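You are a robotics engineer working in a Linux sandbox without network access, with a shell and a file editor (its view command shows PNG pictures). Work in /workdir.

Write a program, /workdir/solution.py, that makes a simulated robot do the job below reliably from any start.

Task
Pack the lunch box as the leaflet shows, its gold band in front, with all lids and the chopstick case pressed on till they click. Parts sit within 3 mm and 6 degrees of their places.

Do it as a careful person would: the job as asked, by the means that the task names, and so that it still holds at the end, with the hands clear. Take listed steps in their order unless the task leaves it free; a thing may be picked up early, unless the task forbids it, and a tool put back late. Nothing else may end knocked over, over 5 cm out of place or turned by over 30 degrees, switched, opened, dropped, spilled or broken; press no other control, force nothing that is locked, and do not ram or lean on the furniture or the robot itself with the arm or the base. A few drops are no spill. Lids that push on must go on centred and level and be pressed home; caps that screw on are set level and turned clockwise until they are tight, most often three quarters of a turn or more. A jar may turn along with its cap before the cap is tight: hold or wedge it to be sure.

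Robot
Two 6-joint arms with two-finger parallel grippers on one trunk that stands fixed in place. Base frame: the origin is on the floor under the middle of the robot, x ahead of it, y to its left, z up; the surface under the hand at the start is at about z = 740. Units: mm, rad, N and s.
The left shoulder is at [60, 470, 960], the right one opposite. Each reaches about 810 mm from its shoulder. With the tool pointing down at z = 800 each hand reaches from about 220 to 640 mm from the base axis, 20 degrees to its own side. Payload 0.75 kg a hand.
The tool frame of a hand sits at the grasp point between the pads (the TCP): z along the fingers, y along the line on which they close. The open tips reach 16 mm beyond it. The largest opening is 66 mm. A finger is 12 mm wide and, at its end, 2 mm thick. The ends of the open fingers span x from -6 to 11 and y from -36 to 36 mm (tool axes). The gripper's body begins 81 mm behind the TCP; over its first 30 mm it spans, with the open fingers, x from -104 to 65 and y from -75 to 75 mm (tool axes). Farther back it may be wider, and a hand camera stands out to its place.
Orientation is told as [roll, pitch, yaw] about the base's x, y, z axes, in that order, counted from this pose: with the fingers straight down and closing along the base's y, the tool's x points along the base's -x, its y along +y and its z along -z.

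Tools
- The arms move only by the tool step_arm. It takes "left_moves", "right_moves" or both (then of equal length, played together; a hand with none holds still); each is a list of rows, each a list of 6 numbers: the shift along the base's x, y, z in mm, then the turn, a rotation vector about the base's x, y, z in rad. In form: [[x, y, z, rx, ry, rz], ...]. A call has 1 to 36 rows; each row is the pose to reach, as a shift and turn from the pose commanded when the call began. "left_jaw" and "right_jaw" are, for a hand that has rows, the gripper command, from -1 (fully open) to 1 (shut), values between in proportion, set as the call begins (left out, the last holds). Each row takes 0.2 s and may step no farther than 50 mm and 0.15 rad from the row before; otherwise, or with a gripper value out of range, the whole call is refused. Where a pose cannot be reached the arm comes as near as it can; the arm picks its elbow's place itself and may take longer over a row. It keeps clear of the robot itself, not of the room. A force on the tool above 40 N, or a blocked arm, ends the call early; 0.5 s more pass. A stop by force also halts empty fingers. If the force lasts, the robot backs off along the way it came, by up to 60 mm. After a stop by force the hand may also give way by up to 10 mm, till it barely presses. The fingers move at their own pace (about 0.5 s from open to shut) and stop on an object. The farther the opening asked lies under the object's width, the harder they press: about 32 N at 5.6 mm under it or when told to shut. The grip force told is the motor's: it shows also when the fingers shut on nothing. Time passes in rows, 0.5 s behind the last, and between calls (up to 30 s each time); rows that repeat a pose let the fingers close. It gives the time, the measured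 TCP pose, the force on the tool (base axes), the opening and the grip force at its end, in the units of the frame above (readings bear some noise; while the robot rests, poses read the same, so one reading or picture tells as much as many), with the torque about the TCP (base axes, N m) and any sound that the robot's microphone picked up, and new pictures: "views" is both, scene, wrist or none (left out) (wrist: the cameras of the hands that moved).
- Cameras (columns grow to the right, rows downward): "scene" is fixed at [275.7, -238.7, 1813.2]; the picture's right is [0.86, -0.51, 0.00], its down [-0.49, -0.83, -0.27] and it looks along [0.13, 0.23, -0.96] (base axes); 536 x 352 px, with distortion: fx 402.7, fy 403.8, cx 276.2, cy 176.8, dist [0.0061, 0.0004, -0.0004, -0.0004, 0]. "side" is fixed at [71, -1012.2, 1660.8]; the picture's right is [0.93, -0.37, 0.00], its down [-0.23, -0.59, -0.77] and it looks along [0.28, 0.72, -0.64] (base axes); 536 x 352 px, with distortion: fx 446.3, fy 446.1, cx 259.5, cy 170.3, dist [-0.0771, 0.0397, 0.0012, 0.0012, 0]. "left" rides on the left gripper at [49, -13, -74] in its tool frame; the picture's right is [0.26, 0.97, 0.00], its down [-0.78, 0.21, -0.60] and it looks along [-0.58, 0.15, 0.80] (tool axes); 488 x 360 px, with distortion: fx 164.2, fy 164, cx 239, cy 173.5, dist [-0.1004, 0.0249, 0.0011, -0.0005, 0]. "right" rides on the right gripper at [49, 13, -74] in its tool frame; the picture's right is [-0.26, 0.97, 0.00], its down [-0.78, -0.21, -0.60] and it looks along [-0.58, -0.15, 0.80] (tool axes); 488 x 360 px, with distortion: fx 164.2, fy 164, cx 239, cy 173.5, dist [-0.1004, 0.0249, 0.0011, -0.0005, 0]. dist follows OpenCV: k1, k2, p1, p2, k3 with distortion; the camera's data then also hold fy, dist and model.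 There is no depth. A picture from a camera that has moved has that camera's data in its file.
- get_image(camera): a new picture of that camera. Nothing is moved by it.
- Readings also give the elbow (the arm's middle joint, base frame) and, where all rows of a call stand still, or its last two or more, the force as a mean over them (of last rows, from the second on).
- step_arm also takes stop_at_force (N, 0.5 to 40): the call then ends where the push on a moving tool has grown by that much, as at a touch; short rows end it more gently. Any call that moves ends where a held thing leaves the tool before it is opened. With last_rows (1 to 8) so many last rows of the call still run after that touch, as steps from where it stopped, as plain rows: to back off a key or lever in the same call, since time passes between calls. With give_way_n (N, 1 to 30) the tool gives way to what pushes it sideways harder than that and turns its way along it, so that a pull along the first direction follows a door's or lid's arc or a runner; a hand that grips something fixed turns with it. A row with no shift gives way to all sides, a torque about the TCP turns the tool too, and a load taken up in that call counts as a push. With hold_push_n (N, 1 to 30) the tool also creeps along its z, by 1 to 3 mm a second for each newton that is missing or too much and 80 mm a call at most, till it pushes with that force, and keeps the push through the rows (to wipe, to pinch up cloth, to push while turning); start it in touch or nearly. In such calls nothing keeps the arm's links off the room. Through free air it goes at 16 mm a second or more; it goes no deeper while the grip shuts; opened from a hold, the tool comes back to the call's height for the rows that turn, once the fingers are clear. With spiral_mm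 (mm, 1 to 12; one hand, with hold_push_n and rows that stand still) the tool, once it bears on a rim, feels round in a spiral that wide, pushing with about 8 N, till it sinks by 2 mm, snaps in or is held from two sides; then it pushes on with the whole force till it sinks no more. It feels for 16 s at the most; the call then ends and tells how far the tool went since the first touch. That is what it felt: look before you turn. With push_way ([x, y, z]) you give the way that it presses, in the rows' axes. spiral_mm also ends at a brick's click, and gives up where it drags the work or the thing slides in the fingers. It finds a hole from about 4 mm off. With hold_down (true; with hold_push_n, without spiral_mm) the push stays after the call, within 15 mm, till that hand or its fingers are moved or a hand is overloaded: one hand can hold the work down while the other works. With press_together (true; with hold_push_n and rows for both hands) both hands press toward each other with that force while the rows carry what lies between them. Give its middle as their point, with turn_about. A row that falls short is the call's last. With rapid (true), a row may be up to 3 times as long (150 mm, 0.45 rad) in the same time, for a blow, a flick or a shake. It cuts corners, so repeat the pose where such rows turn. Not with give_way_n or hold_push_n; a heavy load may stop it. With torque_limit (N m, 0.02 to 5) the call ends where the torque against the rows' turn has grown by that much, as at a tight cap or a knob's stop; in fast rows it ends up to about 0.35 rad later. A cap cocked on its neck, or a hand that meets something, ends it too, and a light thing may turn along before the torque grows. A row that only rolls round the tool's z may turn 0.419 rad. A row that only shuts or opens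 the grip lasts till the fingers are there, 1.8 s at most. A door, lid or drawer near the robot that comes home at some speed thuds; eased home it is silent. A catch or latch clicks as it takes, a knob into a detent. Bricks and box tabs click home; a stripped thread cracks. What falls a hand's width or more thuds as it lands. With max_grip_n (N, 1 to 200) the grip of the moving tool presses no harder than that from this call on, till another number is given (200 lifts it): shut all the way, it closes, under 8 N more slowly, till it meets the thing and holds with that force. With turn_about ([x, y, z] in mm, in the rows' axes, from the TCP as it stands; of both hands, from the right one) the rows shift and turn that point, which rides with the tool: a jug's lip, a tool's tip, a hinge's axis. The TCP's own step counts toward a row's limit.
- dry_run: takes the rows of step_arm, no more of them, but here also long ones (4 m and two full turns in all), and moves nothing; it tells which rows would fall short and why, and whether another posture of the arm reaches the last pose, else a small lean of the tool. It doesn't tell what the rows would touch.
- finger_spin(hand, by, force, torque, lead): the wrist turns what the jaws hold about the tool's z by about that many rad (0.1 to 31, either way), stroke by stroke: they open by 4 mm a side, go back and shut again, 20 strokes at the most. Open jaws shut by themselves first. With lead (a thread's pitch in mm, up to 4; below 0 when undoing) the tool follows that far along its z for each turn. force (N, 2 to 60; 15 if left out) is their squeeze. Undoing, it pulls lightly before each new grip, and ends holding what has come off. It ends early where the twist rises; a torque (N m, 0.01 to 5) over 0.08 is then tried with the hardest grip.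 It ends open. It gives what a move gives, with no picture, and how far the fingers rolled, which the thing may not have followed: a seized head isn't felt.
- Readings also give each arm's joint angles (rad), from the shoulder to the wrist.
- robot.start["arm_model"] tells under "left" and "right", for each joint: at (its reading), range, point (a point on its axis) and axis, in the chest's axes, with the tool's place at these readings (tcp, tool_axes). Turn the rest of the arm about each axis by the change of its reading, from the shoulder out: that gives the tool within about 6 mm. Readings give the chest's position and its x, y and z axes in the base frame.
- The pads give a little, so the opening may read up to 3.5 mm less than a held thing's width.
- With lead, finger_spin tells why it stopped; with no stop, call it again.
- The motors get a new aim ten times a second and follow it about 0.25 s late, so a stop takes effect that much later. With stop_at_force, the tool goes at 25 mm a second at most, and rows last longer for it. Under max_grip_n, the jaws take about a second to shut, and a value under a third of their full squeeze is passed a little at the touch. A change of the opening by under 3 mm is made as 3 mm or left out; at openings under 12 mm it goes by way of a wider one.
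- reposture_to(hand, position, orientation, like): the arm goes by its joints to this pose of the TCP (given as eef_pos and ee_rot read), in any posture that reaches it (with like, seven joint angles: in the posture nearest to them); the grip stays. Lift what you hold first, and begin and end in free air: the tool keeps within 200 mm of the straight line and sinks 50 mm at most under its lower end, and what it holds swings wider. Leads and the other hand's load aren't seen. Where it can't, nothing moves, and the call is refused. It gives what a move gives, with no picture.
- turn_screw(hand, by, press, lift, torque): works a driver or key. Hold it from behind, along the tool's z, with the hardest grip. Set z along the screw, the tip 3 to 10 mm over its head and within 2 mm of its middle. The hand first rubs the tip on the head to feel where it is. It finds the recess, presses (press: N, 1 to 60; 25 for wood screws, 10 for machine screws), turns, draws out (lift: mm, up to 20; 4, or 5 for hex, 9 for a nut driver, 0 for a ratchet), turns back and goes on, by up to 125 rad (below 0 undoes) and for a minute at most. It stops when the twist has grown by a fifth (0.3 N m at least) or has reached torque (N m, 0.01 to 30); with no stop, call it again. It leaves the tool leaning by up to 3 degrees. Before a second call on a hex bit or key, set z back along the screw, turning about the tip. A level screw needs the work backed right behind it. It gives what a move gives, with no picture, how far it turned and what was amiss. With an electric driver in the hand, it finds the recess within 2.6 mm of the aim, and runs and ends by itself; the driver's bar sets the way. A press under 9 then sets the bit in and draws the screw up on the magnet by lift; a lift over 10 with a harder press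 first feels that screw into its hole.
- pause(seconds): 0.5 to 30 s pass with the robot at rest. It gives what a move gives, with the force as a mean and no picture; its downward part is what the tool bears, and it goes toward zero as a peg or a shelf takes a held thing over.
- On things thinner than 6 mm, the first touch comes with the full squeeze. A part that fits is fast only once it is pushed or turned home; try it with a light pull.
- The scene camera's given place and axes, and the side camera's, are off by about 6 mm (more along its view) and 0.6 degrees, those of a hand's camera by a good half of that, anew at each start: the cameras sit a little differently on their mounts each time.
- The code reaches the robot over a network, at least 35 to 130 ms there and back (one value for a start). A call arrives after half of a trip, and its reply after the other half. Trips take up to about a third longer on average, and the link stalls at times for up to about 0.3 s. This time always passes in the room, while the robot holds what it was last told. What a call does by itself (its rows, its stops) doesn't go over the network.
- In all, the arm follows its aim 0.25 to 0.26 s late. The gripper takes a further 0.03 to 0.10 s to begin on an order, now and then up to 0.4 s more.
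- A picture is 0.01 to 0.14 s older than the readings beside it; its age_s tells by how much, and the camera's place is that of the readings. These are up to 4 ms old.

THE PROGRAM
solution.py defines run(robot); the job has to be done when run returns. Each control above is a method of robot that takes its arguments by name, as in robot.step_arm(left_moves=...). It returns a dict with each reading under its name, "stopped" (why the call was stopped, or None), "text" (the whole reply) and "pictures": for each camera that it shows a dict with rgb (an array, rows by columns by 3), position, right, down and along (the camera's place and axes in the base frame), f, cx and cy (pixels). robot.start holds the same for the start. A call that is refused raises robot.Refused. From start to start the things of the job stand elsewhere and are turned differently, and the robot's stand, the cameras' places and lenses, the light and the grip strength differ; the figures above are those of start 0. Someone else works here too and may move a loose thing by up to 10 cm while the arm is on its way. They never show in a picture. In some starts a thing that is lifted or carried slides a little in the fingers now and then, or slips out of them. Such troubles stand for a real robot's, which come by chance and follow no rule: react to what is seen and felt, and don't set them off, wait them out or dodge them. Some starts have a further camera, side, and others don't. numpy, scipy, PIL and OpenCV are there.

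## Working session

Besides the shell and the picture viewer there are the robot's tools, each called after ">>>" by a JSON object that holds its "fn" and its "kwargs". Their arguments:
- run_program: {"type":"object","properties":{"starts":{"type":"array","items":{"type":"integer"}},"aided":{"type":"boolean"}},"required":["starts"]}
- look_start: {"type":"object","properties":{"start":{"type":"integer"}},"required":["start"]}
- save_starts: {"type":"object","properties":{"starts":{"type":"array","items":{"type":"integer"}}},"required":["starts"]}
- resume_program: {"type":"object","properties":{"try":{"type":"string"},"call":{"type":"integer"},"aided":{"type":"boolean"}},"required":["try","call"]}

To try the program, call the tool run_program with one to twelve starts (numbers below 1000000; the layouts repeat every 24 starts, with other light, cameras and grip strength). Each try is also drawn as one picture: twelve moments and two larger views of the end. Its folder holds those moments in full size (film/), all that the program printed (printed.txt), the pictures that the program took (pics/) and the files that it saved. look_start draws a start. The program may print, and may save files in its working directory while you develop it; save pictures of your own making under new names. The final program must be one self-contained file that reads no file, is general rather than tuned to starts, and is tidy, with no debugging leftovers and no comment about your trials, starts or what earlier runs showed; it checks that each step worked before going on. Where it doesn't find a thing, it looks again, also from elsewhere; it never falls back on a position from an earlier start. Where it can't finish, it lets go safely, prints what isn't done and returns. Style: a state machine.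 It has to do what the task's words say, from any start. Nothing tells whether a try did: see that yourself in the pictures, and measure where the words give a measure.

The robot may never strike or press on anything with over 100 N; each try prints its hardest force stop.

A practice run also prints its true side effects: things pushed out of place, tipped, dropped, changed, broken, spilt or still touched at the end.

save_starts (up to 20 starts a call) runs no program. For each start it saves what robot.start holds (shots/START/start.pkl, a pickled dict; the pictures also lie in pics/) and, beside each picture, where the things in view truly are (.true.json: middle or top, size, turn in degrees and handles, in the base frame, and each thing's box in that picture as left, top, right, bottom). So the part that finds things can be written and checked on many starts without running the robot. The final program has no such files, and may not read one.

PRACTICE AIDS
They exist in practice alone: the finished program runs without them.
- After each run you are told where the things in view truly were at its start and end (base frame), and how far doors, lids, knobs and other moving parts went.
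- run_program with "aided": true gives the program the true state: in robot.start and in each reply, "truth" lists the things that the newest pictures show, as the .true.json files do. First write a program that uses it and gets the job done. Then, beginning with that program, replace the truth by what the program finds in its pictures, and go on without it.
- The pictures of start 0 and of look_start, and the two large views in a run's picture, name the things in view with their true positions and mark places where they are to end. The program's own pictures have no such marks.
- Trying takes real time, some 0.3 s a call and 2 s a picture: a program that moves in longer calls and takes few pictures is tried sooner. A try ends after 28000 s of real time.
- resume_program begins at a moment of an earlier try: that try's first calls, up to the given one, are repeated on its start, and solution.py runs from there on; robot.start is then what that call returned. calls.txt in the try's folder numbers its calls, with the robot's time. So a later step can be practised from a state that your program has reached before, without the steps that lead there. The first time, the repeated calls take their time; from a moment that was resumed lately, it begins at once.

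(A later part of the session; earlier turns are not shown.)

```bash
cd /workdir; cat src/g_plan.py; sed -n 1,260p src/h_job.py
```

```text
# ---------------------------------------------------------------- planning

PAD = np.array([2.5, 0.0, 12.0])                    # where the pads meet a part, tool axes
LEANS = np.radians([0, 5, -5, 10, -10, 15, -15, 20, -20, 25, 30, 35])
ASKEW = 12.0                                        # the effort of holding a food otherwise than square
TRAY_SHIFT = 34.0                                   # how far the tray may be drawn aside
HOVER = 75.0                                        # the most that a hand rises straight above a grip


def finger_points():
    rows = [(2.5 + x * (5.5 + 0.33 * d), y * min(2 + 0.4 * d, 27), 16 - d)
            for d in np.r_[0:48:3, 48:90:10] for x in np.linspace(-1, 1, 3 + d // 7) for y in (0, 0.5, 1)]
    return np.array(rows)


FINGER = finger_points()
PALM = np.array([(x, y, -81.0) for x in np.linspace(-104, 65, 12) for y in np.linspace(-75, 75, 11)]
                + [(x, y, -62.0) for x in (35, 50, 65) for y in (-30, -15, 0, 15, 30)])


def hand_points(width):
    """Points on the fingers and on the gripper's body, tool axes."""
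    finger = FINGER + [0, width / 2, 0]
    return np.vstack([finger, finger * [1, -1, 1], PALM])


def pinching(point, yaw, lean):
    """The tool's pose with the pads at this point."""
    tool = hand_turn(yaw, lean)
    return np.array(point, float) - tool @ PAD, tool


def grips(kind):
    """(effort, the tool's pose in the part's frame) for each way to hold a part, the easiest first."""
    offsets = {LONG_DIVIDER: (20, 35, 50, 65, 80, 95), SHORT_DIVIDER: (20, 30, 40, 50, 60)}.get(kind, (0,))
    yaws = (0.0,) if kind in (CUP, CUP_LID) else (0.0, np.pi)
    found = [((lean / 0.2) ** 2 + (offset / 40) ** 2, pinching((side * offset, 0, kind.pinch[1]), yaw, lean))
             for offset in offsets for side in ((1, -1) if offset else (1,)) for yaw in yaws for lean in LEANS]
    if kind.edible:
        found += [(ASKEW + (lean / 0.2) ** 2, pinching((0, 0, kind.pinch[1]), yaw, lean))
                  for yaw in np.radians(np.arange(15, 360, 15)) for lean in (0.0, 0.25)]
    return sorted(found, key=lambda option: option[0])


def alike(kind, pose, tilted):
    """(effort, pose) for the poses in which a part may be taken to lie; tilted ones right themselves in the grip."""
    if kind in (CUP, CUP_LID):
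        return [(0.0, (pose[0], rot_z(yaw))) for yaw in np.radians(np.arange(0, 360, 15))]
    if not tilted:
        return [(0.0, compose(pose, flat_pose(0, 0, 0, yaw))) for yaw in ((0,) if kind.round else (0, np.pi))]
    pivot = kind.pinch[1] * UP
    return [((tilt / 0.05) ** 2, compose(pose, (pivot - turn([tilt, 0, 0]) @ pivot, turn([tilt, 0, 0]))))
            for tilt in np.radians([0, 4, -4, 8, -8, 12, -12, 16, -16, 20, -20])]


def strain(arm, pose):
    """How hard a pose is on the arm, coming from above."""
    margin = min(arm.margin(pose), arm.margin(raised(pose, HOVER)))
    return np.inf if margin < 1 else 20 / (margin + 4) + 0.2 * arm.joints(pose)[5] ** 2


def easiest(arm, grip, poses, solids, width, room):
    """The least effort, and its part pose, with which the hand has this grip on one of the poses.

    The fingers are to have some clearance at this opening, and should have room mm more.
    """
    best, points = (np.inf, None), apply(grip, hand_points(width))
    for effort, pose in sorted(((e + strain(arm, compose(p, grip)), p) for e, p in poses), key=lambda option: option[0]):
        if effort >= best[0]:
            break
        gap = clearance(apply(pose, points), solids)
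        effort += 4 * max(0.0, 1 - gap / room) ** 2
        if gap > -1.5 and effort < best[0]:
            best = effort, pose
    return best


@dataclass
class Transfer:
    """How one hand takes a part and where it puts it; grip is the tool's pose in the part's frame."""
    effort: float = np.inf
    arm: Arm = None
    grip: tuple = None
    start: tuple = None
    goal: tuple = None
    final: bool = False         # whether the goal is the part's place, and not a stop on the way
    base: Part = None           # the part on which the goal lies, if any


def plan_transfer(arms, kind, start, goal, solids):
    best = Transfer()
    starts, goals = alike(kind, start, True), alike(kind, goal, False)
    for (effort, grip), arm in itertools.product(grips(kind), arms):
        if effort >= best.effort:
            break
        putting, end = easiest(arm, grip, goals, solids, kind.pinch[0], 4.0)
        if effort + putting < best.effort:
            taking, begin = easiest(arm, grip, starts, solids, kind.pinch[0], 8.0)
            if effort + putting + taking < best.effort:
                best = Transfer(effort + putting + taking, arm, grip, begin, end)
    return best


def parking(scene, part):
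    """Free places to stand a small part for a while: on the box's lid or the tray, and in the box once that is divided."""
    spots = []
    if part.kind in (CUP, CUP_LID) and not scene.lid.packed:
        spots += [compose(scene.lid.pose, flat_pose(x, y, LID_TOP)) for x in (-86, -29, 29, 86) for y in (-56, 56)]
    if part.kind.edible:
        spots += [compose(scene.tray, flat_pose(x, y, 4.0)) for x in (-68, 0, 68) for y in (-40, 40)]
    if part.kind.round and scene.of(SHORT_DIVIDER)[0].packed:
        spots += [compose(scene.box, other.place) for other in scene.of(RICE, CUP) if other is not part]
    others = [other for other in scene.parts if other not in (part, scene.lid)]
    return [spot for spot in spots if distance(spot, part.pose) > 12
            and all(beyond(spot[0], other.pose, other.kind.size, other.kind.round) > 26 for other in others)]


def plan_route(scene, arms, part, goals):
    """The first transfer on the easiest way to one of the goals: straight there, or by way of a parking place.

    Gives the transfer, and whether it ends at a goal.
    """
    solids = scene.solids(without=[part, part.base] if part.clicked else [part])

    def onward(start):
        return min((plan_transfer(arms, part.kind, start, goal, solids) for goal in goals), key=lambda t: t.effort)
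    direct = onward(part.pose)
    best = direct.effort, direct, True
    for spot in parking(scene, part) if direct.effort > 16 else ():
        first = plan_transfer(arms, part.kind, part.pose, spot, solids)
        if first.effort + 8 < best[0]:
            best = min(best, (first.effort + 8 + onward(spot).effort, first, False), key=lambda option: option[0])
    return best[1:]


def box_room(scene, box):
    """How far the box in this pose keeps from the things that stay where they are."""
    edge = footprint(box, BOX)
    fixed = [(scene.tray, TRAY), (scene.holder, HOLDER)] + [(part.pose, part.kind.size) for part in scene.of(BOX_LID, CASE)]
    return min(min(beyond(edge, pose, size).min(), beyond(footprint(pose, size), box, BOX).min()) for pose, size in fixed)


def plan_station(scene, arms):
    """The effort and the pose in which the box, band in front, is easiest to pack.

    That is near the table's edge, and as near the tray as it can be; it is to do even if the box falls a little short.
    """
    options, home = [(np.inf, None)], scene.box
    for turned in np.radians([0, -6, -12, -18, -24]):
        x = max(scene.edge + BOX[1] / 2 - 6, 298.0) + 25 * abs(turned)
        boxes = (flat_pose(x, y, TABLE, turned - np.pi / 2) for y in np.arange(30.0, -260.0, -3.0))
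        box = next((box for box in boxes if box_room(scene, box) > 14
                    and arms[1].margin(compose(box, pinching((0, 0, 70), 0, 0))) > 20), None)
        if box is not None:
            scene.move_box((box[0] + [3, -5, 0], box[1]))
            walls = scene.solids(without=scene.parts)
            efforts = [plan_transfer(arms, part.kind, part.pose, scene.place_of(part), walls).effort
                       for part in scene.parts[:8]]
            say('station', box[0], np.degrees(turned), np.round(efforts, 1)) #dbg
            options.append((sum(efforts[:2]) + 0.3 * np.minimum(efforts[2:], 20).sum() + (turned / 0.15) ** 2, box))
            scene.move_box(home)
    return min(options, key=lambda option: option[0])


def tray_is_in_the_way(scene, arms):
    """Whether the box would be much easier to pack with the tray drawn aside."""
    effort = plan_station(scene, arms)[0]
    scene.slide_tray(TRAY_SHIFT)
    easier = plan_station(scene, arms)[0] + 15 < effort
    scene.slide_tray(-TRAY_SHIFT)
    return easier


def between(a, b):
    """Poses from a to b, about 10 mm apart at the box's corners."""
    step = difference(b, a)
    count = int((length(step[:3]) + 140 * length(step[3:])) / 10) + 1
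    return [nudged(a, step * (i + 1) / count) for i in range(count)]


def plan_slide(scene, station):
    """The poses through which the box slides to its station, straight or by way of a turning place."""
    def worth(path):
        back = footprint(scene.box, BOX)[:, 0].max() + 4
        room = min(min(box_room(scene, box), 14 + back - footprint(box, BOX)[:, 0].max()) for box in path[1::2] + path[-1:])
        return min(room, 12.0) - 0.05 * len(path)
    paths = [between(scene.box, station)]
    if worth(paths[0]) < 8:
        for dx, dy, share in itertools.product((0, 40, 80), (20, -15, -50), (0.0, 0.5)):
            middle = flat_pose(*station[0] + [dx, dy, 0], yaw_of(scene.box) + share * wrap(yaw_of(station) - yaw_of(scene.box)))
            paths.append(between(scene.box, middle) + between(middle, station))
            paths.append(between(scene.box, middle) + between(middle, (middle[0], station[1]))
                         + between((middle[0], station[1]), station))
    return max(paths, key=worth)


def plan_drag(scene, arms, path):
    """The hand and its grip on a wall that take the box farthest along a path, and how many poses far."""
    best = (np.inf, None, None, 0)
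    solids = scene.solids(walls=False)
    for side, offset, flip, lean, arm in itertools.product(range(4), (-55, -28, 28, 55), (0, np.pi), (0, 0.25, 0.5), arms):
        wall = flat_pose(0, 0, 0, side * np.pi / 2)
        grip = compose(wall, pinching((offset, (BOX[1 - side % 2] - WALL) / 2, BOX[2] - 14), flip, lean))
        tools = [compose(box, grip) for box in [scene.box] + path]
        if strain(arm, tools[0]) < np.inf:
            rolls = np.array([arm.joints(tool)[5] for tool in tools])
            count = len(list(itertools.takewhile(lambda tool: strain(arm, tool) < np.inf, tools[1:])))
            count = min([count] + list(np.flatnonzero(abs(np.diff(rolls)) > 1)))
            effort = 100 * (1 - count / len(path)) + (lean / 0.3) ** 2 + strain(arm, tools[0]) + strain(arm, tools[count])
            effort += np.mean([abs(np.cross(a[0] - b[0], b[1] @ grip[0])[2]) / 150 for a, b in zip(path[1:], path)] or [0])
            if count and effort < best[0] and all(clearance(apply(tool, hand_points(16)), solids) > 3 for tool in tools[:count + 1:3]):
                best = effort, arm, grip, count
    return best[1:]
# ---------------------------------------------------------------- the job

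SURVEY = {"left": ((300, 80), (330, 290), (560, 250)), "right": ((300, -130), (300, -380), (540, -330))}


def is_bare(view, spot):
    """Whether the view shows no part at this spot of the tray."""
    pixels = view.project(spot + lathe((5, 0), (12, 0)))
    return all(sample(colour(view), pixels).mean() < 0.15 for colour in (is_yellow, is_kimchi, is_brown, is_green, is_black))


def flaw_of(part, off):
    """What is amiss with a part that has this pose in its place's frame, if anything; tries make it less strict."""
    kind = part.kind
    if kind.snaps and not part.clicked:
        return "is not clicked home"
    shift = abs(off[0][1]) if kind.slots else length(off[0][:2])
    turned = 0.0 if kind in (CUP, CUP_LID) else abs(wrap(yaw_of(off), 2 * np.pi if kind.edible else np.pi))
    if shift > (min(1.3 + 0.15 * part.tries, 2.4) if kind.round else 3.0) or turned > 0.075:
        return f"is {shift:.1f} mm and {np.degrees(turned):.0f} degrees off its place"
    return None


class Job:
    """The state machine: each state is a method that gives the next."""

    def __init__(self, robot):
        self.robot = robot
        self.arms = [Arm(robot, "left"), Arm(robot, "right")]
        self.arm = self.arms[0]                     # the one at work
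        self.scene = self.station = None
        self.part = self.plan = None                # the part in work, and how it is moved
        self.lie = self.seat = None                 # that move's start and goal, in the frames that they go with
        self.box_ready = self.goal_checked = False
        self.slides = self.stops = 0

    def run(self):
        state = self.survey
        state = getattr(self, 'resume', state) #dbg
        while state is not None:
            say('STATE', state.__name__, self.part.kind.name if self.part else '') #dbg
            remember(self, state) #dbg
            try:
                state = state()
            except Stopped:
                state = self.recover
            except (Failed, self.robot.Refused) as failure:
                print(f"Giving up: {failure}.")
                say('FAILED', failure) #dbg
                state = self.finish

    @property
    def start(self):
        """The pose from which the part in work is taken, as that part was last seen."""
        return compose(self.part.pose, self.lie)

    @property
    def goal(self):
        """The pose in which it is put down, as the box or the part under it was last seen."""
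        return compose(self.plan.base.pose if self.plan.base else self.scene.box, self.seat)

    @property
    def held_point(self):
        """The held part's origin, in the tool's axes."""
        return inverse(self.plan.grip)[0]

    # ---- moving

    def use(self, arm):
        """Get the other hand out of this one's way."""
        for other in self.arms:
            if other is not arm and distance(other.pose, rest_pose(other)) > 20:
                self.arm = other
                travel(other, rest_pose(other))
        self.arm = arm

    def above(self, tool, grip=None, room=10.0):
        """A tool pose raised till the hand, and the part that it has by this grip, clear all that stands about."""
        lowest = apply(tool, hand_points(OPEN))[:, 2].min()
        if grip is not None:
            lowest = min(lowest, apply(compose(tool, inverse(grip)), block(self.part.kind.size))[:, 2].min())
            lowest -= self.part.place[0][2] * self.part.clicked
        return raised(tool, self.scene.top([self.part]) + room - lowest)

    def nearest_first(self, point):
        """The arms, with an empty hand before a full one and otherwise the nearer first."""
        return sorted(self.arms, key=lambda arm: (arm.shut, length(point - arm.shoulder)))

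    def holding(self):
        if self.part is None or self.plan is None or self.plan.arm is None:
            return False
        width = self.part.kind.pinch[0]
        return self.plan.arm.shut and 0.7 * width - 1.5 < self.plan.arm.width < width + 6

    def let_go(self, width):
        """Open the fingers to this width, and draw the hand straight up."""
        arm = self.arm
        tool = arm.pose
        arm.grip(width, rows=4)
        arm.move(raised(tool, 22), pace=7)
        arm.move(self.above(tool, room=25.0), pace=20)
        arm.grip(OPEN)

    def drag(self, grip, path):
        """Pinch a wall from above, slide its owner through these poses and let go; tells whether there was a wall."""
        arm, tools = self.arm, [compose(pose, grip) for pose in path]
        arm.settle(raised(tools[0], 30), within=2.0)
        arm.move(tools[0], pace=10)
        arm.grip(0, rows=5)
        held = arm.width > 0.7
        say('wall', arm.width) #dbg
        if held:
            arm.move(*tools[1:], pace=14)
            arm.move(nudged(tools[-1], np.clip(difference(tools[-1], arm.pose), -8, 8) * [1, 1, 0, 0, 0, 1]), pace=5)
        self.let_go(18)
        return held

    def touch(self, arm, spots, clear):
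        """Touch one of these spots with the fingertips, if a look shows it clear, to correct the heights read."""
        self.use(arm)
        for spot in sorted(spots, key=lambda point: length(point - arm.shoulder)):
            toward = arm.shoulder - spot
            turns = [hand_turn(np.arctan2(toward[1], toward[0]), lean) for lean in np.arange(0, 0.45, 0.05)]
            pose = next((pose for pose in ((spot - tool @ TIP, tool) for tool in turns) if arm.margin(raised(pose, 70)) > 3), None)
            if pose is None:
                continue
            travel(arm, raised(pose, 62))
            if not clear(arm.look(), spot):
                say('not clear', spot) #dbg
                continue
            arm.grip(0)
            arm.settle(raised(pose, 50), within=2.0)
            arm.move(raised(pose, 5), pace=7)
            arm.sink(11, 7.0, step=2.0)
            gap = apply(arm.pose, TIP + [[5, 0, 0], [-5, 0, 0]])[:, 2].min() - spot[2]
            say('level', arm.side, round(gap, 2), spot) #dbg
            if abs(gap) < 5:
                arm.level(spot, gap)
            arm.move(raised(pose, 70))
            arm.grip(OPEN)
            return

    # ---- looking

    def look_over(self, arm, point, height=300.0, roll=0.0):
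        self.use(arm)
        travel(arm, view_pose(arm, point, height, back=30.0, roll=roll))
        return arm.look()

    def see_box(self, view, spread=4.0, least=0.65):
        """Follow the box in this view; tells whether it is seen about where it was."""
        fit = fit_box(view, self.scene.box, [spread, spread, 0.4, 0.002, 0.002, spread / 150])
        say('box', view.arm.side, difference(fit.pose, self.scene.box)[[0, 1, 2, 5]] * [1, 1, 1, 100], round(fit.support, 2), fit.count) #dbg
        if fit.support < least or fit.count < 16:
            return False
        self.scene.move_box(flat_pose(*fit.pose[0][:2], TABLE, yaw_of(fit.pose)))
        return True

    def see_part(self, part, view, spread=4.0, least=0.6):
        """Follow a part in this view, by its skin or else its outline; tells whether it is seen about where it was."""
        fit = fit_part(part.kind, [view], part.pose, (spread, 0.5, 0.003, spread / 100),
                       neighbours=self.scene.twins(part, part.pose))
        say('part', part.kind.name, view.arm.side, difference(fit.pose, part.pose)[[0, 1, 2, 5]] * [1, 1, 1, 100], round(fit.support, 2), fit.count) #dbg
        pose = fit.pose if fit.support >= least and fit.count >= 15 else None
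        if part.skin is not None and length(view.camera[0] - part.pose[0]) < 220:
            found, match = fit_skin(part.kind, part.skin, view, part.pose, 7.0, held=False)
            say('skin', part.kind.name, difference(found, part.pose)[[0, 1, 5]] * [1, 1, 100], round(match, 2)) #dbg
            if match > 0.5 or (match > 0.3 and distance(found, fit.pose) < 2.5 and swivel(found, part.pose) < 0.1):
                pose = found
        if pose is not None:
            self.scene.put(part, upright(part.kind, pose, part.pose[0][2]))
        return pose is not None

    def see_start(self, view, spread, least=0.6):
        """Follow the part that is to be taken, and the box if it lies in that; tells whether the plan still suits."""
        before = self.part.pose
        if self.scene.is_in_box(self.part):
            self.see_box(view, spread)
        return self.see_part(self.part, view, spread, least) and swivel(self.part.pose, before) < 0.15

    def see_neighbours(self, view):
        """Make sure of the small parts round the one in work; tells whether they all still stand where they stood."""
        for other in self.scene.parts:
            before = other.pose
            if (other.kind.round and other is not self.part and not self.scene.is_in_box(other)
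                    and distance(before, self.part.pose) < 160
                    and view.shows(view.project(apply(before, other.kind.corners))).mean() > 0.8
                    and not self.see_part(other, view, least=0.4)):
                self.find_part(other)
                if distance(other.pose, before) > 6:
                    return False
        return True

    def see_held(self, view):
        """Measure the grip on the part in work, and leave that part out of the view."""
        plan, part, kind = self.plan, self.part, self.part.kind
        pose = expected = compose(view.tool, inverse(plan.grip))
        match = 0.0
        if part.skin is not None:
            pose, match = fit_skin(kind, part.skin, view, expected, 7.0, held=True)
        if match < 0.45:
            twins = self.scene.twins(part, expected) if kind is CUP_LID else ()
            fit = fit_held(kind, view, expected, apply(plan.grip, PAD), twins)
            pose = fit.pose if fit.support > 0.5 and fit.count >= 12 else expected
            match = round(fit.support, 2), fit.count #dbg
        say('held', difference(compose(inverse(expected), pose), flat_pose(0, 0, 0)) * [1, 1, 1, 100, 100, 100], match, view.width) #dbg
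        plan.grip = compose(inverse(pose), view.tool)
        view.hide(apply(pose, block(CLIP if kind is BOX_LID else kind.size)), view.hidden)

    def see_goal(self, view, spread):
        """Follow what the held part is to go in or on; tells whether that is seen about where it was."""
        base = self.plan.base
        if base is self.scene.lid:
            return self.see_part(base, view, spread)
        if beyond(self.goal[0], self.scene.box, BOX) > 0:
            return True
        seen = self.see_box(view, spread, 0.3 if self.part.kind is BOX_LID else 0.65)
        return (base is not None and self.see_part(base, view, 1.5 if seen else spread)) or seen

    def find_box(self):
        """Look for the box from above, with one hand and then with the other."""
        for arm, roll in itertools.product(self.nearest_first(self.scene.box[0]), (0.0, 0.8)):
            view = self.look_over(arm, self.scene.box[0], 330.0, roll * arm.sign)
            if self.see_box(view):
                return
            guess = search_box(view, self.scene.box[0][:2] - 300, self.scene.box[0][:2] + 300)
            if guess is not None:
                fit = fit_box(view, aligned(guess, self.scene.box), [15, 15, 1, 0.003, 0.003, 0.1], (16, 10, 6, 4, 2.5))
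                if fit.support > 0.65:
                    self.scene.move_box(flat_pose(*fit.pose[0][:2], TABLE, yaw_of(fit.pose)))
                    return
        raise Failed("the lunch box is not found again")

    def find_part(self, part):
        """Look for a part round where it was, then all over the table."""
        views = []
        near = [(self.nearest_first(part.pose[0])[0], part.pose[0], 150.0)]
        far = [(arm, np.r_[spot, TABLE], 600.0) for arm in self.arms for spot in SURVEY[arm.side]]
        for (arm, spot, span), roll in itertools.product(near + far, (0.0, 1.2, -1.2)):
            views = views[-8:] + [self.look_over(arm, spot, 260.0, roll)]
            low, high = np.maximum(part.pose[0][:2] - span, WORK_LOW), np.minimum(part.pose[0][:2] + span, WORK_HIGH)
            pose = next(self.scene.candidates(part, views, low, high), None)
            if pose is not None:
                self.scene.put(part, (pose[0], part.pose[1]) if part.kind.round else aligned(pose, part.pose))
                return
        raise Failed(f"the {part.kind.name} is not found again")

    # ---- states: getting ready

    def survey(self):
        """Calibrate the arms, and find all the parts."""
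        for self.arm in self.arms:
            self.arm.restart()
            travel(self.arm, rest_pose(self.arm))
        box, views = calibrate_arms(self.arms)
        extra['cal'] = [(a.offset, a.mount, a.base) for a in self.arms]; extra['box'] = box #dbg
        for roll in (0.0, 1.0, -1.0):
            views += [self.look_over(arm, np.r_[spot, TABLE], 340.0, roll) for arm in self.arms for spot in SURVEY[arm.side]]
            scene = Scene(box, views)
            if scene.find_all(views):
```

```bash
cd /workdir; sed -n 260,660p src/h_job.py
```

```text
            if scene.find_all(views):
                self.scene = scene
                return self.level_tray
        raise Failed("not all parts are found")

    def level_tray(self):
        tray = self.scene.tray
        self.touch(self.nearest_first(tray[0])[0], apply(tray, [[-34, 0, 4], [34, 0, 4]]), is_bare)
        return self.shift_tray if tray_is_in_the_way(self.scene, self.arms) else self.choose_station

    def shift_tray(self):
        """Draw the tray a little aside by its rim, and find its foods again."""
        scene = self.scene
        arm = self.nearest_first(scene.tray[0])[0]
        grip = min((pinching((1.5 - TRAY[0] / 2, 0, 10), yaw, 0) for yaw in (np.pi / 2, -np.pi / 2)),
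                   key=lambda grip: strain(arm, compose(scene.tray, grip)))
        self.use(arm)
        arm.grip(24)
        travel(arm, raised(compose(scene.tray, grip), 45))
        if self.drag(grip, [scene.tray, compose(scene.tray, flat_pose(-TRAY_SHIFT, 0, 0))]):
            scene.slide_tray(TRAY_SHIFT)
        view = self.look_over(arm, scene.tray[0], 280.0)
        for part in scene.of(CROQUETTE, CHICKEN, RICE):
            if not self.see_part(part, view):
                self.find_part(part)
        scene.place_supports()
        return self.choose_station

    def choose_station(self):
        self.station = plan_station(self.scene, self.arms)[1]
        if self.station is None:
            raise Failed("there is no room for the box within reach of both hands")
        return self.clear_way

    def clear_way(self):
        """Park the cups and their lids that stand where the box has to go."""
        path = plan_slide(self.scene, self.station)
        self.part = next((part for part in self.scene.of(CUP, CUP_LID) if part.pose[0][2] < TABLE + 2
                          and min(beyond(part.pose[0], box, BOX) for box in path) < 48), None)
        return self.approach if self.part else self.fetch_box

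    def fetch_box(self):
        """Slide the box toward its station, held by a wall."""
        scene = self.scene
        self.slides += 1
        path = plan_slide(scene, self.station)
        arm, grip, count = plan_drag(scene, self.arms, path)
        if self.slides > 8 or arm is None:
            raise Failed("the box cannot be brought within reach")
        self.use(arm)
        arm.grip(30)
        before = scene.box
        travel(arm, raised(compose(scene.box, grip), 45))
        if not self.see_box(arm.look()):
            self.find_box()
        if distance(scene.box, before) > 8 or swivel(scene.box, before) > 0.06:
            arm.grip(OPEN)
            return self.clear_way
        self.use(arm)
        travel(arm, raised(compose(scene.box, grip), 45), height=0.0)
        if self.drag(grip, [scene.box] + path[:count]):
            scene.move_box(path[count - 1])
        self.find_box()
        say('station error', difference(scene.box, self.station)[[0, 1, 5]] * [1, 1, 57]) #dbg
        there = distance(scene.box, self.station) < 4 + 2 * self.slides and swivel(scene.box, self.station) < 0.07
        return self.level_box if there else self.clear_way

    def level_box(self):
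        self.box_ready = True
        if not self.scene.parts[0].packed:
            for arm in sorted(self.arms, key=lambda arm: arm is not self.arm):
                self.touch(arm, apply(self.scene.box, [[x, y, WALL] for x in (-55, 55) for y in (-30, 30)]),
                           lambda view, spot: self.see_box(view))
        return self.next_step

    # ---- states: one part after the other

    def next_step(self):
        if not self.box_ready:
            return self.clear_way if self.station else self.choose_station
        self.part = next((part for part in self.scene.parts if not part.packed), None)
        return self.approach if self.part else self.finish

    def choose_transfer(self):
        """Plan the next move of the part in work; tells whether there is one."""
        part, scene = self.part, self.scene
        plan, direct = plan_route(scene, self.arms, part, [scene.place_of(part)] if self.box_ready else parking(scene, part))
        self.plan, self.goal_checked = plan, False
        if plan.arm is None:
            return False
        plan.final = direct and self.box_ready
        if plan.final:
            plan.base = None if part.clicked else part.base
        elif beyond(plan.goal[0], scene.lid.pose, BOX_LID.size) < 0:
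            plan.base = scene.lid
        self.lie = compose(inverse(part.pose), plan.start)
        self.seat = compose(inverse(plan.base.pose if plan.base else scene.box), plan.goal)
        say('plan', plan.arm.side, round(plan.effort, 1), apply(plan.grip, PAD), np.round(np.degrees(np.arccos(-plan.grip[1][2, 2]))), plan.final) #dbg
        return True

    def approach(self):
        """Plan how to take the part, look over it and its neighbours, and measure it from above that grip."""
        part = self.part
        part.tries += 1
        if part.tries > 12:
            raise Failed(f"the {part.kind.name} does not get to its place")
        if not self.choose_transfer():
            if not self.box_ready or distance(self.scene.box, self.station) < 15:
                raise Failed(f"no hand can bring the {part.kind.name} to its place")
            self.box_ready, self.slides = False, 0
            return self.clear_way
        arm = self.plan.arm
        if not self.scene.is_in_box(part):
            view = self.look_over(arm, part.pose[0], 230.0)
            if not self.see_start(view, 4.0):
                return self.search_part
            if part.kind.round and not self.see_neighbours(view):
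                return self.approach
        self.use(arm)
        travel(arm, self.above(compose(self.start, self.plan.grip), room=20.0))
        return self.take if self.see_start(arm.look(), 3.0 if part.kind.round else 1.5) else self.search_part

    def search_part(self):
        self.find_part(self.part)
        return self.next_step

    def take(self):
        """Measure the part once more from just above it and grip it; lift it, unless it is all but in its place."""
        part, plan, arm = self.part, self.plan, self.arm
        kind, tool = part.kind, compose(self.start, plan.grip)
        solids = self.scene.solids([part, part.base] if part.clicked else [part])
        openings = [min(kind.pinch[0] + more, OPEN) for more in (20, 14, 9, 6)]
        opening = next((w for w in openings if clearance(apply(tool, hand_points(w)), solids) > 3), kind.pinch[0] + 4)
        rise = next(h for h in np.arange(kind.size[2] - kind.pinch[1] + 16, 200, 3)
                    if clearance(apply(raised(tool, h), hand_points(OPEN)), solids) > 3)
        arm.move(raised(tool, rise), pace=20)
        view = arm.look()
        if not self.see_start(view, 1.5, least=0.45):
            return self.search_part
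        if kind.edible:
            part.skin = skin_of(kind, view, part.pose)
        tool = compose(self.start, plan.grip)
        arm.grip(opening)
        arm.settle(raised(tool, rise), within=1.2)
        arm.move(raised(tool, 0.7), pace=8)
        arm.nudge(tool, PAD, within=1.0, tries=2)
        arm.grip(0, kind.squeeze, rows=9)
        say('gripped', arm.width, arm.reply[arm.side + '_grip_force'], difference(arm.pose, tool) * [1, 1, 1, 100, 100, 100]) #dbg
        if not self.holding():
            self.let_go(opening)
            return self.search_part
        astray = apply(inverse(self.start), apply(arm.pose, PAD)) - apply(plan.grip, PAD)
        closing = plan.grip[1][:, 1]
        plan.grip = plan.grip[0] + astray - (astray @ closing) * closing, plan.grip[1]
        arm.clicked = False
        if (plan.final and kind.round and part.clicked == kind.snaps and distance(self.start, self.goal) < 5
                and (not kind.edible or swivel(self.start, self.goal) < 0.06)):
            return self.ease_in
        arm.move(raised(tool, 20), pace=7)
        arm.move(self.above(tool, plan.grip), pace=20)
        return self.carry

    def vantage(self):
        """Where the hand first looks at its goal from: over it, or aside so that the held part does not hide its base."""
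        plan = self.plan
        hover = self.above(compose(self.goal, plan.grip), plan.grip, 45.0)
        spots = [(np.r_[(plan.base.pose[0] - hover[1] @ [30, y, 0])[:2], hover[0][2]], hover[1]) for y in (-60, 60) if plan.base]
        return max(spots + [hover], key=lambda pose: min(plan.arm.margin(pose), 0.0 if pose is hover else 50.0))

    def carry(self):
        """Bring the part over its goal, and measure both: first from afar, then from close by."""
        plan, arm = self.plan, self.plan.arm
        self.use(arm)
        hover = self.vantage()
        travel(arm, hover, hover[0][2], pace=25)
        for spread in (4.0, 1.2):
            view = arm.look()
            if not self.holding():
                return self.recover
            self.see_held(view)
            if not self.see_goal(view, spread) and not self.goal_checked:
                return self.search_goal
            self.goal_checked = True
            hover = self.above(compose(self.goal, plan.grip), plan.grip, 7.0)
            travel(arm, hover, arm.pose[0][2], pace=15)
            arm.settle(hover, self.held_point, tries=1 if spread > 2 else 4)
        say('over', difference(compose(arm.pose, inverse(plan.grip)), compose(hover, inverse(plan.grip))) * [1, 1, 1, 100, 100, 100]) #dbg
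        if self.part.kind.slots:
            return self.slot_in
        return self.set_on if self.part.kind.snaps and plan.final and not self.part.clicked else self.set_down

    def search_goal(self):
        """Look with the free hand whether what the held part is to go in or on has been moved."""
        scene = self.scene
        box, lid = scene.box, scene.lid.pose
        if self.plan.base is scene.lid and not scene.lid.packed:
            self.find_part(scene.lid)
            scene.lid.pose = lid if distance(scene.lid.pose, lid) < 5 else scene.lid.pose
        else:
            self.find_box()
            scene.move_box(box if distance(scene.box, box) < 5 else scene.box)
        self.goal_checked = True
        return self.carry if strain(self.plan.arm, compose(self.goal, self.plan.grip)) < np.inf else self.put_back

    def put_back(self):
        """Stand the held part where it was taken from."""
        plan, arm = self.plan, self.plan.arm
        tool = compose(self.start, plan.grip)
        self.use(arm)
        travel(arm, self.above(tool, plan.grip))
        arm.settle(self.above(tool, plan.grip), self.held_point)
        arm.move(raised(tool, 12), pace=7)
        arm.sink(12, 5.0)
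        self.let_go(self.part.kind.pinch[0] + 8)
        return self.next_step

    def try_again(self):
        """Lift a part that has met something on its way down."""
        self.part.tries += 1
        self.arm.move(self.above(self.arm.pose, self.plan.grip), pace=8)
        if self.part.tries > 12:
            raise Failed(f"the {self.part.kind.name} does not go in")
        return self.put_back if self.part.kind.round and self.part.tries % 3 == 0 else self.carry

    def ease_over(self, tries=6):
        """Bring the held part sideways right over its goal.  A cup or its lid keeps whatever yaw it has."""
        arm, goal = self.arm, self.goal
        if self.part.kind in (CUP, CUP_LID):
            goal = goal[0], compose(arm.pose, inverse(self.plan.grip))[1]
        arm.nudge(compose(goal, self.plan.grip), self.held_point, tries=tries)

    def short_of_goal(self):
        """How far the held part still is above its goal."""
        return apply(self.arm.pose, self.held_point)[2] - self.goal[0][2]

    def slot_in(self):
        """Dip one end of a divider into the box and lead it to the wall; then level it and rock it in between the ribs."""
        part, plan, arm, goal = self.part, self.plan, self.arm, self.goal
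        size, grip = part.kind.size[0], plan.grip

        def held(end, rise, inset, height):
            corner, tilt = np.array([end * size / 2, 0, 0]), rot_y(end * rise / size)
            return compose(compose(goal, (corner - tilt @ corner + [-end * inset, 0, height], tilt)), grip)
        nearer = np.sign(apply(inverse(goal), arm.shoulder)[0])
        end = max((nearer, -nearer), key=lambda end: min(arm.margin(held(end, 20, 4, 43)), 5))
        corner = apply(inverse(grip), [end * size / 2, 0, 0])
        arm.move(held(end, 20, 4, 58), pace=10)
        arm.settle(held(end, 20, 4, 58), corner, within=1.0)
        arm.move(held(end, 20, 4, 43), pace=5)
        arm.nudge(held(end, 20, -3.5, 43), corner, within=1.0, tries=3)
        arm.move(held(end, 0, -3.0, 45), pace=4)
        arm.nudge(held(end, 0, -2.0, 45), self.held_point, within=1.0, tries=3, lever=size / 2)
        arm.rock_down(self.short_of_goal() - 29, self.held_point, 3 * goal[1][:, 1])
        self.see_held(arm.look())
        if length(difference(plan.grip, grip)[3:]) > 0.05 or not self.holding():
            return self.recover
        arm.sink(self.short_of_goal() + 3, 8.0, step=4.0)
        say('down', difference(compose(arm.pose, inverse(plan.grip)), self.goal) * [1, 1, 1, 100, 100, 100], arm.push) #dbg
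        if self.short_of_goal() > 6:
            return self.try_again
        part.pose = goal
        arm.move(arm.pose)
        self.let_go(14)
        return self.inspect

    def set_down(self):
        self.arm.move(raised(compose(self.goal, self.plan.grip), 1.2), pace=7)
        return self.ease_in

    def ease_in(self):
        """Ease the held part sideways into its place, and let go."""
        part, goal = self.part, self.goal
        if self.plan.final:
            self.ease_over()
        say('down', difference(compose(self.arm.pose, inverse(self.plan.grip)), goal) * [1, 1, 1, 100, 100, 100], self.arm.push) #dbg
        self.scene.put(part, flat_pose(*goal[0], yaw_of(compose(self.arm.pose, inverse(self.plan.grip)))))
        self.let_go(part.kind.pinch[0] + (4 if self.scene.is_in_box(part) else 12))
        return self.inspect

    def set_on(self):
        """Lower a lid or the case till it bears on its seat, and press it home where the grip is firm enough."""
        part, plan, arm = self.part, self.plan, self.arm
        arm.move(raised(compose(self.goal, plan.grip), 9 if part.kind is CUP_LID else 11), pace=7)
        self.ease_over()
        arm.sink(self.short_of_goal() + (part.kind is not CUP_LID), 5.0)
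        say('down', difference(compose(arm.pose, inverse(plan.grip)), self.goal) * [1, 1, 1, 100, 100, 100], arm.push) #dbg
        if self.short_of_goal() > part.kind.proud + 3 and not arm.clicked:
            return self.try_again
        if part.kind is CUP_LID:
            part.base.pose = self.scene.place_of(part.base)
            self.ease_over(tries=3)
        elif not arm.clicked:
            arm.sink(self.short_of_goal() + 3, MOST_PUSH)
            say('pressed', difference(compose(arm.pose, inverse(plan.grip)), self.goal) * [1, 1, 1, 100, 100, 100], arm.push) #dbg
            arm.move(arm.pose)
        return self.release

    def release(self):
        part = self.part
        part.pose = raised(self.goal, part.kind.proud)
        self.let_go(part.kind.pinch[0] + 4)
        return self.inspect if self.note_click() else self.press

    def note_click(self):
        """Tells whether the part in work has just clicked home.  The box's lid and the case are then there for good."""
        part = self.part
        if not self.arm.clicked or not part.kind.snaps or part.clicked:
            return False
        part.pose, part.clicked, part.packed = raised(part.pose, -part.kind.proud), True, not part.kind.round
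        return True

    def press(self):
        """Press on the middle of a lid or the case with the shut fingers, till it clicks."""
        part, arm = self.part, self.arm
        if not self.see_part(part, arm.look(), 2.0, least=0.45):
            return self.search_part
        tool = compose(self.goal, self.plan.grip)[1]
        top = apply(part.pose, (CASE_SEAT if part.kind is BOX_LID else part.kind.size[2]) * UP)
        tool = top - tool @ TIP, tool
        arm.grip(0, rows=4)
        arm.move(raised(tool, 22), pace=15)
        arm.settle(raised(tool, 22))
        arm.move(raised(tool, 4), pace=6)
        arm.nudge(tool, TIP, within=0.8, tries=3)
        arm.sink(8, 5.0)
        say('contact', difference(arm.pose, tool)[:3], arm.push) #dbg
        if arm.pose[0][2] - tool[0][2] < 3 and not arm.clicked:
            arm.sink(part.kind.proud + 6, MOST_PUSH)
        say('pressed', difference(arm.pose, tool)[:3], arm.push) #dbg
        arm.move(raised(arm.pose, 12), pace=5)
        arm.move(self.above(tool, room=25.0))
        arm.grip(OPEN)
        self.note_click()
        return self.inspect

    def inspect(self):
        """Measure the part where it has been put; it counts as packed only if that is its place."""
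        part, scene = self.part, self.scene
        view = self.arm.look()
        if scene.is_in_box(part):
            self.see_box(view, 2.0)
        if not self.see_part(part, view, least=0.5) and not part.packed:
            return self.search_part
        if self.plan.final:
            part.flaw = flaw_of(part, compose(inverse(scene.place_of(part)), part.pose))
            say('PLACED', part.kind.name, compose(inverse(scene.place_of(part)), part.pose)[0], round(np.degrees(swivel(part.pose, scene.place_of(part))), 1), part.clicked, part.flaw) #dbg
            part.packed = part.flaw is None or part.tries >= 9 or part.packed
        return self.next_step

    # ---- states: when things go wrong, and the end

    def recover(self):
        """After a stop: go on with the part if it is still in the hand, else look for it."""
        part, arm = self.part, self.arm
        self.stops += 1
        if self.stops > 12 or self.scene is None:
            raise Failed("a hand keeps running into something")
        if self.holding() and arm is self.plan.arm:
            return self.release if arm.clicked and part.kind.snaps else self.try_again
        if part and arm.shut and arm is self.plan.arm:
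            self.note_click()
            part.pose = flat_pose(*arm.pose[0][:2], TABLE, yaw_of(compose(arm.pose, inverse(self.plan.grip))))
        elif arm.shut:
            arm.grip(18, rows=4)
        arm.move(raised(arm.pose, max(self.above(arm.pose, room=25.0)[0][2] - arm.pose[0][2], 10.0)), pace=12)
        arm.grip(OPEN)
        arm.restart()
        if self.holding():
            return self.carry
        if not self.scene.lid.clicked:
            self.find_box()
        return self.search_part if part else self.next_step

    def finish(self):
        """Put back what a hand still holds, draw the hands clear, and tell what is not done."""
        with contextlib.suppress(Stopped, self.robot.Refused):
            if self.holding():
                self.put_back()
        for arm in self.arms:
            with contextlib.suppress(Stopped, self.robot.Refused):
                if arm.shut:
                    arm.grip(arm.width + 12)
                travel(arm, rest_pose(arm))
        for part in self.scene.parts if self.scene else leaflet():
            if part.flaw or not part.packed:
                print(f"Not done: the {part.kind.name} {part.flaw or 'is not packed'}.")


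def run(robot):
    Job(robot).run()
```

```bash
cd /workdir; cat tmp/rep.py tmp/placed.py tmp/sm.py harness.py tmp/dev_solution.py src/final.sh src/build.sh; ls runs
```

```text
"replay helpers: Views from logs"
import sys; sys.path.insert(0,'/workdir')
import pickle, numpy as np, cv2
import core as C
from geo import save, grid, load
np.set_printoptions(suppress=True,precision=2,linewidth=170)
class Fake:
    def __init__(s,start): s.start=start
def arms_of(start): return {h:C.Arm(Fake(start),h) for h in ('left','right')}
def views_of(run):
    L=pickle.load(open(f'/workdir/runs/{run}/log.pkl','rb')); A=arms_of(L[0][2]); V=[]
    try:
        X=pickle.load(open(f'/workdir/runs/{run}/extra.pkl','rb'))
        for a,c in zip(A.values(),X['cal']):
            a.offset,a.mount=c[:2]
            if len(c)>2: a.base=c[2]
        A['left'].X=X
    except (FileNotFoundError,KeyError): pass
    for i,e in enumerate(L):
        r=e[2]
        if 'left_eef_pos' in r:
            for a in A.values(): a.read(r)
        for c,p in (r.get('pictures') or {}).items():
            if c in A: v=C.View(p,A[c]); v.i=i; V.append(v)
    for a in A.values():
        W=[v for v in V if v.arm is a]
        a.tint=C.tint_of(W[:12])
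    return L,A,V
def draw(v,pts=(),k=1,mask=True,gamma=.8):
    im=255*(v.rgb/255)**gamma
    if mask: im[v.hidden>0]=im[v.hidden>0]*.8+[0,0,50]
    im=cv2.resize(im.clip(0,255).astype(np.uint8),None,fx=k,fy=k,interpolation=cv2.INTER_CUBIC)
    for X,c in pts:
        for u in v.project(np.array(X).reshape(-1,3)): cv2.circle(im,tuple(int(round((x+.5)*k-.5)) for x in u),1 if k>1 else 0,c,-1)
    return im
import harness, builtins
builtins.say=lambda *a: None
_L={}
def log_of(run):
    if run not in _L: _L.clear(); _L[run]=pickle.load(open(f'/workdir/runs/{run}/log.pkl','rb')),pickle.load(open(f'/workdir/runs/{run}/extra.pkl','rb'))
    return _L[run]
def view_at(run,call,job=None):
    L,X=log_of(run); b=X.get('base',0); job=job or harness.job_at(run,call); (h,p),=L[call-b][2]['pictures'].items()
    a=job.arms[h=='right']; a.read(L[call-b-1][2]); return C.View(p,a)
def truth_at(run,call):
    L,X=log_of(run); return L[call-X.get('base',0)][2]['truth']
"python placed.py run...: measured vs true offsets at each PLACED"
import pickle,sys,re,numpy as np
KEY={'long':'long divider','short':'short divider','croquette':'small croq','chicken':'chicken','rice':'rice','kimchi':'kimchi cup','cup':'cup lid','box':'lunch box lid','chopstick':'chopstick'}
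def rel(T,key):
    b=next((t for t in T if t['name']=='lunch box'),None)
    if b is None: return []
    a=np.radians(b['yaw']); R=np.array([[np.cos(a),np.sin(a)],[-np.sin(a),np.cos(a)]]); out=[]
    for t in T:
        d=R@(np.array(t['centre'][:2])-b['centre'][:2])
        if t['name'].startswith(key) and abs(d[0])<115 and abs(d[1])<87:
            if key[:4] in('long','shor','lunc','chop'): p=np.zeros(2)
            else: p=np.array([np.sign(d[0])*(81.5 if abs(d[0])>56 else 30.5),np.sign(d[1])*42.25])
            out.append((p,d-p,(t['yaw']-b['yaw']+180)%360-180))
    return out
for run in sys.argv[1:]:
    L=pickle.load(open(f'/workdir/runs/{run}/log.pkl','rb')); base=pickle.load(open(f'/workdir/runs/{run}/extra.pkl','rb')).get('base',0)
    side=''
    for l in open(f'/workdir/runs/{run}/dbg.txt'):
        m=re.match(r'\[(\d+) .*plan (\w+)',l)
        if m: side=m[2]
        m=re.match(r'\[(\d+) \S+ PLACED (\w+)(.*)',l)
        if m:
            T=L[int(m[1])-base][2].get('truth',[])
            print(m[1],side,m[2],m[3],' | '.join(f'{p[0]:.0f}: {d[0]:.1f},{d[1]:.1f} y{y:.0f}' for p,d,y in rel(T,KEY[m[2]])))
"summary of runs"
from rep import *
import re
P={'small croquette':[(-30.5,42.25),(-81.5,42.25)],'chicken bite':[(30.5,42.25),(81.5,42.25)],'rice roll slice':[(-30.5,-42.25),(-81.5,-42.25)],'kimchi cup':[(30.5,-42.25),(81.5,-42.25)],'cup lid':[(30.5,-42.25),(81.5,-42.25)]}
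for run in sys.argv[1:]:
    print('==',run)
    for l in open(f'/workdir/runs/{run}/dbg.txt'):
        if re.search(r'STATE (try_again|search|recover|put_back|shift)|STOP|KEY (?!heard snap)|TEXT|FAILED|Traceback|not clear',l) or ('PLACED' in l and not l.rstrip().endswith('None')): print(l.rstrip()[:150])
    L,X=log_of(run); T={}
    r=L[-1][2]
    if 'truth' not in r: continue
    for e in L[-40:]:
        tt=e[2].get('truth',[])
        for n in {t['name'] for t in tt}:
            q=[t for t in tt if t['name']==n]
            if len(q)>=len(T.get(n,[])) or len(q)==2: T[n]=q
    b=T['lunch box'][0]; B=C.flat_pose(*b['centre'][:2],740,np.radians(b['yaw'])); o=[]
    for n,q in T.items():
        for t in q:
            if 'pizza' in n or 'tray' in n or n=='lunch box': continue
            p=C.apply(C.inverse(B),t['centre'])[:2]; d=min((p-g for g in np.array(P.get(n,[(0,0)]))),key=C.length)
            y=(t['yaw']-b['yaw']+45)%90-45
            o.append(f"{n.split()[-1 if 'small' in n else 0][:5]} {C.length(d):.1f}"+(f"/{y:.0f}" if 'cup' not in n else f"z{t['foot_top_z'][0]-740:.0f}")+(f" TILT{t['tilt']}" if t['tilt']>0 else ''))
    print(' | '.join(sorted(o)))
import pickle, traceback, numpy as np, builtins
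np.set_printoptions(suppress=True,precision=1,linewidth=170)
class Proxy:
    def __init__(s,robot):
        s._r=robot; s.start=robot.start; s.Refused=robot.Refused; s.log=[('start',None,robot.start)]; s.f=open('dbg.txt','w'); s.extra={}; s.t=0; s.base=0
    def __getattr__(s,n):
        f=getattr(s._r,n)
        def g(**k):
            r=f(**k); s.log.append((n,k,r)); s.t=r.get('time_s',s.t)
            if r.get('stopped'): s.say('STOPPED',r['stopped'])
            for key in r:
                if key not in s.start and not key.endswith('mean force') and 'allow a turn' not in key and key not in('stopped','text','pictures','taken','truth') and 'stopped in' not in key: s.say('KEY',key,r[key])
            for l in r.get('text','').split('\n'):
                if 'click' in l or 'thud' in l or 'slip' in l: s.say('TEXT',l)
            return r
        return g
    def say(s,*a): print(f'[{len(s.log)-1+s.base} {s.t:.0f}s]',*a,file=s.f,flush=True)
class Pk(pickle.Pickler):
    def persistent_id(s,o):
        import core
        if isinstance(o,Proxy): return ('robot',)
        if isinstance(o,core.Kind): return ('kind',o.name)
        if isinstance(o,dict) and 'text' in o and 'pictures' in o: return ('reply',{k:v for k,v in o.items() if k not in('pictures','truth')})
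def dumps(o):
    import io; f=io.BytesIO(); Pk(f).dump(o); return f.getvalue()
def loads(b,robot=None):
    import io,core
    class U(pickle.Unpickler):
        def persistent_load(s,p):
            if p[0]=='robot': return robot
            if p[0]=='reply': return p[1]
            return next(k for k in vars(core).values() if isinstance(k,core.Kind) and k.name==p[1])
    return U(io.BytesIO(b)).load()
def job_at(run,call,robot=None):
    S=pickle.load(open(f'/workdir/runs/{run}/extra.pkl','rb'))['states']; name,b=[(n,b) for c,n,b in S if c<=call][-1]
    job=loads(b,robot); job.resume=getattr(job,name); return job
def resumed(run,call,fn=None):
    def go(robot):
        import core
        job=job_at(run,call,robot); robot.base=call
        for a in job.arms: a.read(robot.start)
        try: (fn or core.Job.run)(job)
        except core.Failed as e: print('Not done',e)
    return wrap(go)
def wrap(fn):
    def run(robot):
        p=Proxy(robot); builtins.say=p.say; builtins.extra=p.extra
        builtins.remember=lambda job,state: p.extra.setdefault('states',[]).append((len(p.log)-1+p.base,state.__name__,(job.__dict__.pop('resume',0),dumps(job))[1]))
        try: fn(p)
        except Exception: traceback.print_exc(file=p.f); print(traceback.format_exc()[-900:])
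        p.extra['base']=p.base; p.extra.pop('scene',None); pickle.dump(p.log,open('log.pkl','wb')); pickle.dump(p.extra,open('extra.pkl','wb')); p.f.close()
    return run
def truths(robot,name,reply=None):
    return [t for t in (reply or robot.start)['truth'] if t['name']==name]
import sys; sys.path.insert(0,'/workdir')
import core, harness
run=harness.wrap(core.run)
#!/bin/sh
cd /workdir/src; python - <<'P'
import glob,re
parts=[''.join(l for l in open(f) if not l.rstrip().endswith('#dbg')).strip('\n') for f in sorted(glob.glob('[a-z]_*.py'))]
open('/workdir/final.py','w').write('\n\n\n'.join(parts)+'\n')
P
python -c "import sys; sys.path.insert(0,'/workdir'); import final"; grep -n "say(\|extra\[\|remember" /workdir/final.py; wc /workdir/final.py
#!/bin/sh
cd /workdir/src; cat [a-z]_*.py > ../core.py
004_start10
006_start58
008_start33
008_start9
010_start9
011_start0
011_start23
011_start9
012_start3
013_start3
014_start7
015_start7
016_start7
017_start7
018_start3
018_start7
019_start7
020_start7
021_start12
021_start7
022_start18
022_start7
023_start17
023_start18
024_start18
024_start5
024_start6
```

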